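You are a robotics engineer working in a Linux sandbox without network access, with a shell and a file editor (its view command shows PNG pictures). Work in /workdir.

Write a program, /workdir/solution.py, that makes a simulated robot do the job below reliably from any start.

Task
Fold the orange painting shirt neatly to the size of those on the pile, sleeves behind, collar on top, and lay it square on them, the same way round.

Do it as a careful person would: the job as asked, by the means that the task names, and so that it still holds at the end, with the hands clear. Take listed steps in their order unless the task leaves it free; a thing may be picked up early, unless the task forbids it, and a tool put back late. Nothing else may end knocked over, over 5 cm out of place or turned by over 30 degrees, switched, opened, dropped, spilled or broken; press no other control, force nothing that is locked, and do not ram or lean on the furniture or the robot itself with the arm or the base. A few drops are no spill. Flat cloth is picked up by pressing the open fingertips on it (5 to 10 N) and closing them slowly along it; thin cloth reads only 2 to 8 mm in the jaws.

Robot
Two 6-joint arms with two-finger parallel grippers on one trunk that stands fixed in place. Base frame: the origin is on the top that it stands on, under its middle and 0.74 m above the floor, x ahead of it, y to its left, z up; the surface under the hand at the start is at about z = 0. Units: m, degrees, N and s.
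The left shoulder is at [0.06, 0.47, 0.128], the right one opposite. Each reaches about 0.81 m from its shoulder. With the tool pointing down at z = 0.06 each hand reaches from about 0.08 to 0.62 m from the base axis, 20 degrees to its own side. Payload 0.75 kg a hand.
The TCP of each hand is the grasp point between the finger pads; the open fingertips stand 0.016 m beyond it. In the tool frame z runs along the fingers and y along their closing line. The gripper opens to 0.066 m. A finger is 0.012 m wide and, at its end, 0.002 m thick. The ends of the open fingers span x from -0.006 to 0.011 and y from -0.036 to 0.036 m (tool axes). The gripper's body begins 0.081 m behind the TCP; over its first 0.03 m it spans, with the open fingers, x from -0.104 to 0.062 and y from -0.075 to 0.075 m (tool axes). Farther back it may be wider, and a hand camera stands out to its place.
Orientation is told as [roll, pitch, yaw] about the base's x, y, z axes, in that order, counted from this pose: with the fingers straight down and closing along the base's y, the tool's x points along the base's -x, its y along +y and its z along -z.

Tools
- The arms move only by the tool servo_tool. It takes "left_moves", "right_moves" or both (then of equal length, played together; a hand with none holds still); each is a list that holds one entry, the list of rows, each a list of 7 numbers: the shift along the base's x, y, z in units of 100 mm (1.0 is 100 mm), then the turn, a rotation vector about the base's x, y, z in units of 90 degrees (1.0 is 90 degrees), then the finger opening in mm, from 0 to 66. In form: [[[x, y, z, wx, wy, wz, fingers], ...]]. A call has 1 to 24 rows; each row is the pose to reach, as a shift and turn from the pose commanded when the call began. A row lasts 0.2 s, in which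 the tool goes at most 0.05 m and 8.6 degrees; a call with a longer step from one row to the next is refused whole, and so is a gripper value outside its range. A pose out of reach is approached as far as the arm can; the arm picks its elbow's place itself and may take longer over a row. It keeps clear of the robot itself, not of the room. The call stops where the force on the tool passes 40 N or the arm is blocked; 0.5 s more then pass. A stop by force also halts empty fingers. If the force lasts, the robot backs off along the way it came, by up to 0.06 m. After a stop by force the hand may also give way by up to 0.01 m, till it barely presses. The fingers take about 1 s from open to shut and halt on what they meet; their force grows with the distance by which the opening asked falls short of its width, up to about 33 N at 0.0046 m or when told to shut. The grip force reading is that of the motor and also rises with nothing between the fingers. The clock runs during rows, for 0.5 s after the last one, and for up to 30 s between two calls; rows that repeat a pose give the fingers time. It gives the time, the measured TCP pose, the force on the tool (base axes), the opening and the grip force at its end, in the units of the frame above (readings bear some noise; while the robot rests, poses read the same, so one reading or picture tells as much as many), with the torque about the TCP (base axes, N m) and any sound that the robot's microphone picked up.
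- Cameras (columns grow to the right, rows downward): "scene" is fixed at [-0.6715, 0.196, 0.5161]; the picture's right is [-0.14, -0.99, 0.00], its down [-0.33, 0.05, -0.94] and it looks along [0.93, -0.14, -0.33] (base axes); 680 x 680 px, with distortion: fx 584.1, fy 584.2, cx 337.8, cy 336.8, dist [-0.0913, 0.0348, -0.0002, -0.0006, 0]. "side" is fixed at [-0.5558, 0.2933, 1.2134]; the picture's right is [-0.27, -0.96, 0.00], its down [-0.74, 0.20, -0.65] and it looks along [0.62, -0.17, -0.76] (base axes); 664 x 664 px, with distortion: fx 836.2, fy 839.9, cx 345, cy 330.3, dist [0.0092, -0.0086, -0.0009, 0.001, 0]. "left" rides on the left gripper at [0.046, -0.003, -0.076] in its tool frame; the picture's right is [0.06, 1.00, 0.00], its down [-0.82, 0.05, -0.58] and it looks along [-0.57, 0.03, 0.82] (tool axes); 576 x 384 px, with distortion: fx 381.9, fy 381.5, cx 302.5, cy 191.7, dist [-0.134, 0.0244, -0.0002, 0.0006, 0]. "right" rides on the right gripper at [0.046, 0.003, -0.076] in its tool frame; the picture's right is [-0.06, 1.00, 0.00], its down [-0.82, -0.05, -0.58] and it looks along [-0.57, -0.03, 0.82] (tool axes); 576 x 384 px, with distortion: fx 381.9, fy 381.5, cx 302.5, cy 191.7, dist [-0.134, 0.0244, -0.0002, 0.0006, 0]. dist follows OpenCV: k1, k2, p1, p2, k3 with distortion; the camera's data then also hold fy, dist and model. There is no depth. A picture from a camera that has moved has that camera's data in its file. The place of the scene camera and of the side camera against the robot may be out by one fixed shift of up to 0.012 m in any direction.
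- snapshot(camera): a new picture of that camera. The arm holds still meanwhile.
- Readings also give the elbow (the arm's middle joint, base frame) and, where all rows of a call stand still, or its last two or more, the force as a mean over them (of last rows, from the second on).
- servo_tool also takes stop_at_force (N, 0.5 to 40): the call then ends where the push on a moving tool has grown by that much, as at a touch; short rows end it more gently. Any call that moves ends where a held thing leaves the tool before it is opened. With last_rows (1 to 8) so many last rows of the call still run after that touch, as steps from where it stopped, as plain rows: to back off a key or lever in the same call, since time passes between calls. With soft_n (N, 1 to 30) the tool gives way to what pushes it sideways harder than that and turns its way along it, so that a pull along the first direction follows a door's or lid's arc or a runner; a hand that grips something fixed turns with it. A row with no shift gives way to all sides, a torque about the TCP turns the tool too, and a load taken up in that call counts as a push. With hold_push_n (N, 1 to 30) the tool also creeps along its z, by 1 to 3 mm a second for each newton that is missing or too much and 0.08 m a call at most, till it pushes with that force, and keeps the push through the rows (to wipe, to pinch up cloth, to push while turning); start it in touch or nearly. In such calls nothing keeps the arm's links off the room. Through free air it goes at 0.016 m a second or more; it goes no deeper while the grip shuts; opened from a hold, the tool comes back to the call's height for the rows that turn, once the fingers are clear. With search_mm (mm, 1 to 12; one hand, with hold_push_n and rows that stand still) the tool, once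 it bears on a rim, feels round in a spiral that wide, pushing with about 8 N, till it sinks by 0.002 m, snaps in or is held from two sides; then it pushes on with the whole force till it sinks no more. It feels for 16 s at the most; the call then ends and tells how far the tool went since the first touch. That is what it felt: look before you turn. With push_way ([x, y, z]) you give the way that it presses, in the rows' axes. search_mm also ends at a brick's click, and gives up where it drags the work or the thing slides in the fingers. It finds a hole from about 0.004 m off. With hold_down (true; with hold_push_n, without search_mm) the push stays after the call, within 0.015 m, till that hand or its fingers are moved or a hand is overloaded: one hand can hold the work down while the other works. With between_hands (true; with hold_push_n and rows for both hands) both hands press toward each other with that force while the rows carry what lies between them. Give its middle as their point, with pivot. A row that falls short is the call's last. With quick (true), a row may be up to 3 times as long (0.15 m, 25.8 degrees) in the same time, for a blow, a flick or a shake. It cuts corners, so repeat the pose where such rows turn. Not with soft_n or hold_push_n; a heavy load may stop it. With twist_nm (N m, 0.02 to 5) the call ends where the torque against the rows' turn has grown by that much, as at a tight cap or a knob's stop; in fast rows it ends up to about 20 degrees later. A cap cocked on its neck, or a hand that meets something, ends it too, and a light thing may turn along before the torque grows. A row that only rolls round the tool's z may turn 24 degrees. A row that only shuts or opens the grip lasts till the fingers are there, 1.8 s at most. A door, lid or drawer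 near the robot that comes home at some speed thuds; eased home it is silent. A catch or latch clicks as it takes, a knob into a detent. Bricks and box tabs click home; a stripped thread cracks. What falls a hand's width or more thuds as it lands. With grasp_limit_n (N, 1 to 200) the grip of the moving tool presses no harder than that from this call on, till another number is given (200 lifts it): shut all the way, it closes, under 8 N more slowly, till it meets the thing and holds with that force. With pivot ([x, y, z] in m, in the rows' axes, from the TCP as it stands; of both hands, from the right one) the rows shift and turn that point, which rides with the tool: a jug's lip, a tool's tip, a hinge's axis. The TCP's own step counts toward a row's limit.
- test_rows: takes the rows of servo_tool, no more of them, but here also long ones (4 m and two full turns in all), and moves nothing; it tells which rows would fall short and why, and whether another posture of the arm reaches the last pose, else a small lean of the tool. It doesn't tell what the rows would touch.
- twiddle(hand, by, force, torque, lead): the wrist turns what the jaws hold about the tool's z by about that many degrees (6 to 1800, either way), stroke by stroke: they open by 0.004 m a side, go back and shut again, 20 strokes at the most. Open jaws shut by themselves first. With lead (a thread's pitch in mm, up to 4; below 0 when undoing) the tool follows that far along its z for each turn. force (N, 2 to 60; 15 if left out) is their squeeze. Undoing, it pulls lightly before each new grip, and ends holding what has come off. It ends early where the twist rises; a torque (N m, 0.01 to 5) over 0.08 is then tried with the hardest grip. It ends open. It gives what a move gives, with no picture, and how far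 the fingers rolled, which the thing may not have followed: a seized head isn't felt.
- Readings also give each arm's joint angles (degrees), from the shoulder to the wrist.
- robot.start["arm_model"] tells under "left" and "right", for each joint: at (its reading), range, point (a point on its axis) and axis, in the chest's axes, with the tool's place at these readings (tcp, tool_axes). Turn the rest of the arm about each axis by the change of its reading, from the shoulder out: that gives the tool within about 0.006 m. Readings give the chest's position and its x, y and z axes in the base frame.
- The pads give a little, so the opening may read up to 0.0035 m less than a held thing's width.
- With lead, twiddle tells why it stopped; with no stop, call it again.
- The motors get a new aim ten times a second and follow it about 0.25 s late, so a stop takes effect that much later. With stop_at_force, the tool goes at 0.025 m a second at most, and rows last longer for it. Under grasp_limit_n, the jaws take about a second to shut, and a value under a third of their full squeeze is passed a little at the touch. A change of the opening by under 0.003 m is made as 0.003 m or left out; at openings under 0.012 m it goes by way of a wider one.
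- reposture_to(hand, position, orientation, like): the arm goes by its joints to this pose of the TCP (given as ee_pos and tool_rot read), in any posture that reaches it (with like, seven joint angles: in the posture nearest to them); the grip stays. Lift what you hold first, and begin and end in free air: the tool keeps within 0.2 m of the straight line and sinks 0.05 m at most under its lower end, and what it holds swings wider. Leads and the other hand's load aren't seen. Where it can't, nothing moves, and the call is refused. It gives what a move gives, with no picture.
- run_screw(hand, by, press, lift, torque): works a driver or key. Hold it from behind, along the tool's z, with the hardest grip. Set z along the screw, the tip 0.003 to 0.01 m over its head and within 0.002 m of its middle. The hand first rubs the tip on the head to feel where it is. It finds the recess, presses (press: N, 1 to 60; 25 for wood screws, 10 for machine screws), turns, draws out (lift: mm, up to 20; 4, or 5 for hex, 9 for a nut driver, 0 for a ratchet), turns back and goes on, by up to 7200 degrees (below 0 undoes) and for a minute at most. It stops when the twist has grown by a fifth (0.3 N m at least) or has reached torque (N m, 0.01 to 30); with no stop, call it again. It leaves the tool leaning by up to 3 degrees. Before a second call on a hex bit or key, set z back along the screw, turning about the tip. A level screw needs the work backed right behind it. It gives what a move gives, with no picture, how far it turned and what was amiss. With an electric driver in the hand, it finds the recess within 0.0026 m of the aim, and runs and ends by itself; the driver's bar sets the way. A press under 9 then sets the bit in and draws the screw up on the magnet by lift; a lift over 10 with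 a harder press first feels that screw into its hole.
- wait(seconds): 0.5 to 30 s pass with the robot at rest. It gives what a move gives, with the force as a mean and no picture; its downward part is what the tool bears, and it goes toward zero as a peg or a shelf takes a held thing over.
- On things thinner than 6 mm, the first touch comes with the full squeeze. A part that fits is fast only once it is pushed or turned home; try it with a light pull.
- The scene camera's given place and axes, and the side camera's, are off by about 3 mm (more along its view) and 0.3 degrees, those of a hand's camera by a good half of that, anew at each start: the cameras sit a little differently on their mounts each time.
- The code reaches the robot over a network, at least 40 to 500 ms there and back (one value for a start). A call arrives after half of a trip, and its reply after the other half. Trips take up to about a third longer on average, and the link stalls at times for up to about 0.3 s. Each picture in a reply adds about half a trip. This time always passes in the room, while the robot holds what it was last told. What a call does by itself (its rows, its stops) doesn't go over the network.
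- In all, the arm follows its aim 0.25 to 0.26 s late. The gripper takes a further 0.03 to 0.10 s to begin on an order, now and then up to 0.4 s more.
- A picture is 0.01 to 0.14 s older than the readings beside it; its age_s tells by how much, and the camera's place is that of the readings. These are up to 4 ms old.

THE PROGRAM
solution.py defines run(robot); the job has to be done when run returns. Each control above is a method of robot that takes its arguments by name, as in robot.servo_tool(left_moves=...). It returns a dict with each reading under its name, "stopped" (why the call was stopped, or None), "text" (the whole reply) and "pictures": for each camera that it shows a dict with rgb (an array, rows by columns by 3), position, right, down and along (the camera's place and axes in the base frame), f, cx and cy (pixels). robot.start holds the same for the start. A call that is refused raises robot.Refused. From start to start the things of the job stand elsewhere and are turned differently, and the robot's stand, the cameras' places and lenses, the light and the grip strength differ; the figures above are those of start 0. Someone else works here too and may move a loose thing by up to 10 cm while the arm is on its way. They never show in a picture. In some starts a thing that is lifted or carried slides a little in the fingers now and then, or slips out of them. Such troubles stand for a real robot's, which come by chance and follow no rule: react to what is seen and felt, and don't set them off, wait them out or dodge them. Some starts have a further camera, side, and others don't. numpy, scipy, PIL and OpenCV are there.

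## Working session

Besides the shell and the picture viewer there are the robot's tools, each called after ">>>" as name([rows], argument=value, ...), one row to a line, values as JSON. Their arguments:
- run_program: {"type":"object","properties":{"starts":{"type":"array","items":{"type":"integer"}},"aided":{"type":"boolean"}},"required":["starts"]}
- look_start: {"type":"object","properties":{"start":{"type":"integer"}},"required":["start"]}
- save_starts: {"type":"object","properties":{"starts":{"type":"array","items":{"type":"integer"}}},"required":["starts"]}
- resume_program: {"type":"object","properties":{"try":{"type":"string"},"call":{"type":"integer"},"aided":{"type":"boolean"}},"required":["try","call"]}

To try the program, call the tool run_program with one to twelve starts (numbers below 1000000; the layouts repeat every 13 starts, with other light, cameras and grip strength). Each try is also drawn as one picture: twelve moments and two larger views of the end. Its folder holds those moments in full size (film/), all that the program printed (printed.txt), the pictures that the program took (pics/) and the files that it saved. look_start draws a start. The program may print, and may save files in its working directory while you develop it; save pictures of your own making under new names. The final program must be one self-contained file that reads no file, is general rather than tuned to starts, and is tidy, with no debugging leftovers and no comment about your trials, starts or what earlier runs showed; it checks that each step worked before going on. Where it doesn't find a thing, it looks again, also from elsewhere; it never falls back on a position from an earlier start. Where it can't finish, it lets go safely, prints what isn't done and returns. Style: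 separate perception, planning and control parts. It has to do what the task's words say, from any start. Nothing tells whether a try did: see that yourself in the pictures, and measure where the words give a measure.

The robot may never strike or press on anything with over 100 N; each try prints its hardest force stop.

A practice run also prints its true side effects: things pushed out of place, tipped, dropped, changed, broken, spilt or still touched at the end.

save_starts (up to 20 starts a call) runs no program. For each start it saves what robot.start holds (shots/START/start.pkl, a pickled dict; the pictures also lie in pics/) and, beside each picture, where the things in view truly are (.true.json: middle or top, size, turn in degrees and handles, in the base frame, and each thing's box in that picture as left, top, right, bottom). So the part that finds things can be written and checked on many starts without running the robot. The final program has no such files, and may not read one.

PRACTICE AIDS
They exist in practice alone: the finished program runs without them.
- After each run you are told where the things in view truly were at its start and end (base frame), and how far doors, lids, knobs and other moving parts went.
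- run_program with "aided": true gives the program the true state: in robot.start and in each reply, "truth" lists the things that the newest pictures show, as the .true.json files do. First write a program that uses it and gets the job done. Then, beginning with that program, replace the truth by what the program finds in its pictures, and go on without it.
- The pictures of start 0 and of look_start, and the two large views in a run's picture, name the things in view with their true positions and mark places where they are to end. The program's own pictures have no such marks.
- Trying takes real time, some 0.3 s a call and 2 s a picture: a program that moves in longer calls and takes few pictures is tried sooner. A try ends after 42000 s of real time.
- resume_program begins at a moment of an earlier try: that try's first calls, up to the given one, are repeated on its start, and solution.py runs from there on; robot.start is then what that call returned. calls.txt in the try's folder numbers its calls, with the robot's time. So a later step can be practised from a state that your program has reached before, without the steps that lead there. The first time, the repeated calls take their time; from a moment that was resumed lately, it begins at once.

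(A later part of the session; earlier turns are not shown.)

>>> run_program(starts=[78,79,80,81,82,83,84,85,86,87,88,90], aided=true)

```text
start 78: the program ran to its end; ended at 1149 s after 506 calls; force stops 0; side effects: none; picture: runs/023_start78/film.png
truly, at the start (base frame, m): orange painting shirt middle [0.197, 0.194, 0.028], its own corners (two of the hem, then the upper outer ends) [[0.133, 0.184, 0.002], [0.195, 0.116, 0.002], [0.234, 0.104, 0.001], [0.123, 0.25, 0.001]], the middle of its top edge [0.297, 0.217, 0.002], 20% lying open; green paint pot middle [0.273, -0.74, 0.024], turned 90.0 degrees; blue paint pot middle [0.199, -0.74, 0.024], turned 90.0 degrees; folded orange shirt middle [0.241, -0.158, 0.031], turned -83.0 degrees; pink paint pot middle [0.31, -0.81, 0.024], turned 90.0 degrees; folded orange shirt middle [0.253, -0.148, 0.01], turned -86.0 degrees
truly, at the end (base frame, m): orange painting shirt middle [0.229, -0.163, 0.056], its own corners (two of the hem, then the upper outer ends) [[0.301, -0.093, 0.046], [0.298, -0.212, 0.05], [0.279, -0.22, 0.058], [0.217, -0.148, 0.05]], the middle of its top edge [0.341, -0.128, 0.043], 29% lying open; folded orange shirt middle [0.241, -0.158, 0.031], turned -83.0 degrees; folded orange shirt middle [0.253, -0.148, 0.01], turned -86.0 degrees
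The shirt lies on the pile.

start 79: the program ran to its end; ended at 1187 s after 568 calls; force stops 0; side effects: none; picture: runs/023_start79/film.png
truly, at the start (base frame, m): orange painting shirt middle [0.127, 0.1, 0.028], its own corners (two of the hem, then the upper outer ends) [[0.069, 0.13, 0.002], [0.08, 0.039, 0.002], [0.105, 0.006, 0.001], [0.1, 0.189, 0.001]], the middle of its top edge [0.221, 0.06, 0.002], 21% lying open; folded orange shirt middle [0.136, -0.265, 0.031], turned -100.0 degrees; folded orange shirt middle [0.145, -0.267, 0.01], turned -103.0 degrees
truly, at the end (base frame, m): orange painting shirt middle [0.128, -0.257, 0.054], its own corners (two of the hem, then the upper outer ends) [[0.213, -0.212, 0.051], [0.185, -0.3, 0.051], [0.171, -0.226, 0.046], [0.147, -0.301, 0.055]], the middle of its top edge [0.233, -0.261, 0.043], 29% lying open; folded orange shirt middle [0.136, -0.265, 0.031], turned -100.0 degrees; folded orange shirt middle [0.145, -0.267, 0.01], turned -103.0 degrees
The shirt lies on the pile.

start 80: the program ran to its end; ended at 1558 s after 722 calls; force stops 0; side effects: none; picture: runs/023_start80/film.png
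truly, at the start (base frame, m): orange painting shirt middle [0.191, -0.222, 0.028], its own corners (two of the hem, then the upper outer ends) [[0.256, -0.231, 0.002], [0.216, -0.148, 0.002], [0.182, -0.126, 0.001], [0.246, -0.297, 0.001]], the middle of its top edge [0.089, -0.215, 0.002], 21% lying open; orange paint pot middle [0.349, 0.74, 0.024], turned -90.0 degrees; folded orange shirt middle [0.21, 0.249, 0.031], turned 77.0 degrees; black paint pot middle [0.275, 0.74, 0.024], turned -90.0 degrees; folded orange shirt middle [0.2, 0.25, 0.01], turned 74.0 degrees; blue paint pot middle [0.201, 0.74, 0.024], turned -90.0 degrees; purple paint pot middle [0.386, 0.81, 0.024], turned -90.0 degrees; teal paint pot middle [0.312, 0.81, 0.024], turned -90.0 degrees; yellow paint pot middle [0.238, 0.81, 0.024], turned -90.0 degrees; green paint pot middle [0.127, 0.74, 0.024], turned -90.0 degrees
truly, at the end (base frame, m): orange painting shirt middle [0.2, -0.04, 0.014], its own corners (two of the hem, then the upper outer ends) [[0.181, 0.038, 0.007], [0.24, 0.021, 0.009], [0.154, 0.005, 0.017], [0.159, -0.022, 0.009]], the middle of its top edge [0.236, 0.057, 0.007], 27% lying open
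dev time limit

start 81: the program ran to its end; ended at 1534 s after 636 calls; force stops 0; side effects: none; picture: runs/023_start81/film.png
truly, at the start (base frame, m): orange painting shirt middle [0.189, 0.07, 0.028], its own corners (two of the hem, then the upper outer ends) [[0.124, 0.071, 0.002], [0.173, -0.006, 0.002], [0.21, -0.025, 0.001], [0.126, 0.138, 0.001]], the middle of its top edge [0.291, 0.074, 0.002], 20% lying open; folded orange shirt middle [0.29, -0.299, 0.031], turned -64.0 degrees; folded orange shirt middle [0.297, -0.294, 0.01], turned -66.0 degrees; green paint pot middle [0.273, -0.84, 0.024], turned 90.0 degrees
truly, at the end (base frame, m): orange painting shirt middle [0.229, 0.144, 0.004], its own corners (two of the hem, then the upper outer ends) [[0.065, -0.077, 0.006], [0.379, -0.082, 0.002], [0.474, 0.239, 0.014], [-0.009, 0.262, 0.013]], the middle of its top edge [0.238, 0.342, 0.005], 96% lying open; folded orange shirt middle [0.29, -0.298, 0.031], turned -63.0 degrees; folded orange shirt middle [0.297, -0.293, 0.01], turned -66.0 degrees
dev time limit

start 82: the program ran to its end; ended at 994 s after 519 calls; force stops 0; side effects: none; picture: runs/023_start82/film.png
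truly, at the start (base frame, m): orange painting shirt middle [0.222, 0.113, 0.028], its own corners (two of the hem, then the upper outer ends) [[0.169, 0.152, 0.002], [0.166, 0.06, 0.002], [0.186, 0.024, 0.001], [0.209, 0.206, 0.001]], the middle of its top edge [0.309, 0.06, 0.002], 20% lying open; folded orange shirt middle [0.28, -0.243, 0.031], turned -118.0 degrees; folded orange shirt middle [0.289, -0.24, 0.01], turned -120.0 degrees
truly, at the end (base frame, m): orange painting shirt middle [0.281, -0.242, 0.056], its own corners (two of the hem, then the upper outer ends) [[0.381, -0.256, 0.049], [0.34, -0.316, 0.054], [0.238, -0.277, 0.053], [0.288, -0.263, 0.048]], the middle of its top edge [0.369, -0.285, 0.046], 27% lying open; folded orange shirt middle [0.28, -0.243, 0.031], turned -117.0 degrees; folded orange shirt middle [0.289, -0.24, 0.01], turned -120.0 degrees
The shirt lies on the pile.

start 83: the program ran to its end; ended at 1402 s after 673 calls; force stops 0; side effects: none; picture: runs/023_start83/film.png
truly, at the start (base frame, m): orange painting shirt middle [0.203, -0.112, 0.028], its own corners (two of the hem, then the upper outer ends) [[0.266, -0.129, 0.002], [0.237, -0.042, 0.002], [0.206, -0.016, 0.001], [0.248, -0.194, 0.001]], the middle of its top edge [0.103, -0.092, 0.002], 20% lying open; folded orange shirt middle [0.15, 0.251, 0.031], turned 124.0 degrees; orange paint pot middle [0.299, 0.79, 0.024], turned -90.0 degrees; folded orange shirt middle [0.146, 0.245, 0.01], turned 122.0 degrees; black paint pot middle [0.225, 0.79, 0.024], turned -90.0 degrees
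truly, at the end (base frame, m): orange painting shirt middle [0.282, -0.244, 0.019], its own corners (two of the hem, then the upper outer ends) [[0.162, -0.103, 0.002], [0.265, -0.112, 0.002], [0.267, -0.341, 0.001], [0.339, -0.369, 0.037]], the middle of its top edge [0.352, -0.319, 0.006], 37% lying open; folded orange shirt middle [0.122, 0.24, 0.031], turned 111.0 degrees; folded orange shirt middle [0.115, 0.232, 0.01], turned 109.0 degrees
dev time limit

start 84: the program ran to its end; ended at 1482 s after 750 calls; force stops 0; side effects: none; picture: runs/023_start84/film.png
truly, at the start (base frame, m): orange painting shirt middle [0.215, -0.26, 0.028], its own corners (two of the hem, then the upper outer ends) [[0.28, -0.268, 0.002], [0.238, -0.186, 0.002], [0.204, -0.165, 0.001], [0.272, -0.335, 0.001]], the middle of its top edge [0.113, -0.256, 0.002], 20% lying open; folded orange shirt middle [0.219, 0.263, 0.031], turned 93.0 degrees; orange paint pot middle [0.349, 0.74, 0.024], turned -90.0 degrees; folded orange shirt middle [0.208, 0.257, 0.01], turned 90.0 degrees; black paint pot middle [0.275, 0.74, 0.024], turned -90.0 degrees; blue paint pot middle [0.201, 0.74, 0.024], turned -90.0 degrees; purple paint pot middle [0.386, 0.81, 0.024], turned -90.0 degrees; teal paint pot middle [0.312, 0.81, 0.024], turned -90.0 degrees; yellow paint pot middle [0.238, 0.81, 0.024], turned -90.0 degrees; green paint pot middle [0.127, 0.74, 0.024], turned -90.0 degrees
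truly, at the end (base frame, m): orange painting shirt middle [0.215, -0.137, 0.005], its own corners (two of the hem, then the upper outer ends) [[0.383, 0.061, 0.015], [0.097, 0.086, 0.008], [-0.038, -0.225, 0.016], [0.444, -0.268, 0.001]], the middle of its top edge [0.188, -0.253, 0.002], 89% lying open; folded orange shirt middle [0.219, 0.262, 0.031], turned 93.0 degrees; folded orange shirt middle [0.208, 0.257, 0.01], turned 90.0 degrees
dev time limit

start 85: the program ran to its end; ended at 1010 s after 490 calls; force stops 0; side effects: none; picture: runs/023_start85/film.png
truly, at the start (base frame, m): orange painting shirt middle [0.145, 0.095, 0.028], its own corners (two of the hem, then the upper outer ends) [[0.087, 0.125, 0.002], [0.098, 0.034, 0.002], [0.122, 0.001, 0.001], [0.118, 0.184, 0.001]], the middle of its top edge [0.239, 0.055, 0.002], 21% lying open; folded orange shirt middle [0.192, -0.236, 0.031], turned -80.0 degrees; folded orange shirt middle [0.203, -0.224, 0.01], turned -83.0 degrees
truly, at the end (base frame, m): orange painting shirt middle [0.178, -0.244, 0.056], its own corners (two of the hem, then the upper outer ends) [[0.246, -0.131, 0.048], [0.243, -0.306, 0.055], [0.207, -0.289, 0.051], [0.214, -0.216, 0.05]], the middle of its top edge [0.275, -0.226, 0.043], 30% lying open; folded orange shirt middle [0.193, -0.238, 0.031], turned -83.0 degrees; folded orange shirt middle [0.203, -0.224, 0.01], turned -83.0 degrees
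The shirt lies on the pile.

start 86: the program ran to its end; ended at 1000 s after 500 calls; force stops 0; side effects: none; picture: runs/023_start86/film.png
truly, at the start (base frame, m): orange painting shirt middle [0.234, 0.05, 0.028], its own corners (two of the hem, then the upper outer ends) [[0.173, 0.074, 0.002], [0.193, -0.016, 0.002], [0.22, -0.046, 0.001], [0.198, 0.136, 0.001]], the middle of its top edge [0.331, 0.02, 0.002], 21% lying open; folded orange shirt middle [0.283, -0.279, 0.031], turned -80.0 degrees; folded orange shirt middle [0.294, -0.267, 0.01], turned -82.0 degrees
truly, at the end (base frame, m): orange painting shirt middle [0.275, -0.268, 0.055], its own corners (two of the hem, then the upper outer ends) [[0.328, -0.222, 0.058], [0.356, -0.294, 0.047], [0.311, -0.24, 0.049], [0.289, -0.302, 0.058]], the middle of its top edge [0.384, -0.226, 0.043], 29% lying open; folded orange shirt middle [0.283, -0.279, 0.031], turned -80.0 degrees; folded orange shirt middle [0.294, -0.267, 0.01], turned -82.0 degrees
The shirt lies on the pile.

start 87: the program ran to its end; ended at 1666 s after 715 calls; force stops 0; side effects: none; picture: runs/023_start87/film.png
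truly, at the start (base frame, m): orange painting shirt middle [0.199, 0.123, 0.028], its own corners (two of the hem, then the upper outer ends) [[0.135, 0.138, 0.002], [0.168, 0.052, 0.002], [0.199, 0.026, 0.001], [0.151, 0.203, 0.001]], the middle of its top edge [0.3, 0.106, 0.002], 21% lying open; folded orange shirt middle [0.279, -0.297, 0.031], turned -108.0 degrees; folded orange shirt middle [0.288, -0.296, 0.01], turned -110.0 degrees
truly, at the end (base frame, m): orange painting shirt middle [0.221, 0.114, 0.004], its own corners (two of the hem, then the upper outer ends) [[0.32, -0.11, 0.002], [0.075, -0.105, 0.003], [-0.022, 0.231, 0.015], [0.468, 0.208, 0.01]], the middle of its top edge [0.224, 0.305, 0.002], 96% lying open; folded orange shirt middle [0.279, -0.297, 0.031], turned -108.0 degrees; folded orange shirt middle [0.288, -0.296, 0.01], turned -110.0 degrees
dev time limit

start 88: the program ran to its end; ended at 1574 s after 723 calls; force stops 0; side effects: none; picture: runs/023_start88/film.png
truly, at the start (base frame, m): orange painting shirt middle [0.189, 0.184, 0.028], its own corners (two of the hem, then the upper outer ends) [[0.124, 0.181, 0.002], [0.179, 0.107, 0.002], [0.216, 0.091, 0.001], [0.121, 0.248, 0.001]], the middle of its top edge [0.291, 0.196, 0.002], 20% lying open; folded orange shirt middle [0.213, -0.253, 0.031], turned -62.0 degrees; folded orange shirt middle [0.22, -0.248, 0.01], turned -65.0 degrees
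truly, at the end (base frame, m): orange painting shirt middle [0.26, 0.161, 0.003], its own corners (two of the hem, then the upper outer ends) [[0.119, -0.051, 0.006], [0.402, -0.061, 0.005], [0.504, 0.267, 0.009], [0.015, 0.27, 0.012]], the middle of its top edge [0.261, 0.355, 0.002], 97% lying open; folded orange shirt middle [0.213, -0.253, 0.031], turned -62.0 degrees; folded orange shirt middle [0.22, -0.248, 0.01], turned -65.0 degrees
dev time limit

start 90: the program ran to its end; ended at 1307 s after 569 calls; force stops 0; side effects: none; picture: runs/023_start90/film.png
truly, at the start (base frame, m): orange painting shirt middle [0.223, -0.184, 0.028], its own corners (two of the hem, then the upper outer ends) [[0.285, -0.204, 0.002], [0.26, -0.115, 0.002], [0.23, -0.087, 0.001], [0.264, -0.267, 0.001]], the middle of its top edge [0.124, -0.159, 0.002], 20% lying open; folded orange shirt middle [0.099, 0.221, 0.031], turned 119.0 degrees; folded orange shirt middle [0.093, 0.216, 0.01], turned 116.0 degrees; blue paint pot middle [0.151, 0.79, 0.024], turned -90.0 degrees
truly, at the end (base frame, m): orange painting shirt middle [0.214, -0.174, 0.006], its own corners (two of the hem, then the upper outer ends) [[0.095, 0.063, 0.016], [0.285, 0.043, 0.016], [0.353, -0.311, 0.009], [0.004, -0.279, 0.015]], the middle of its top edge [0.22, -0.373, 0.003], 75% lying open; folded orange shirt middle [0.099, 0.221, 0.031], turned 119.0 degrees; folded orange shirt middle [0.093, 0.216, 0.01], turned 116.0 degrees
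dev time limit
```

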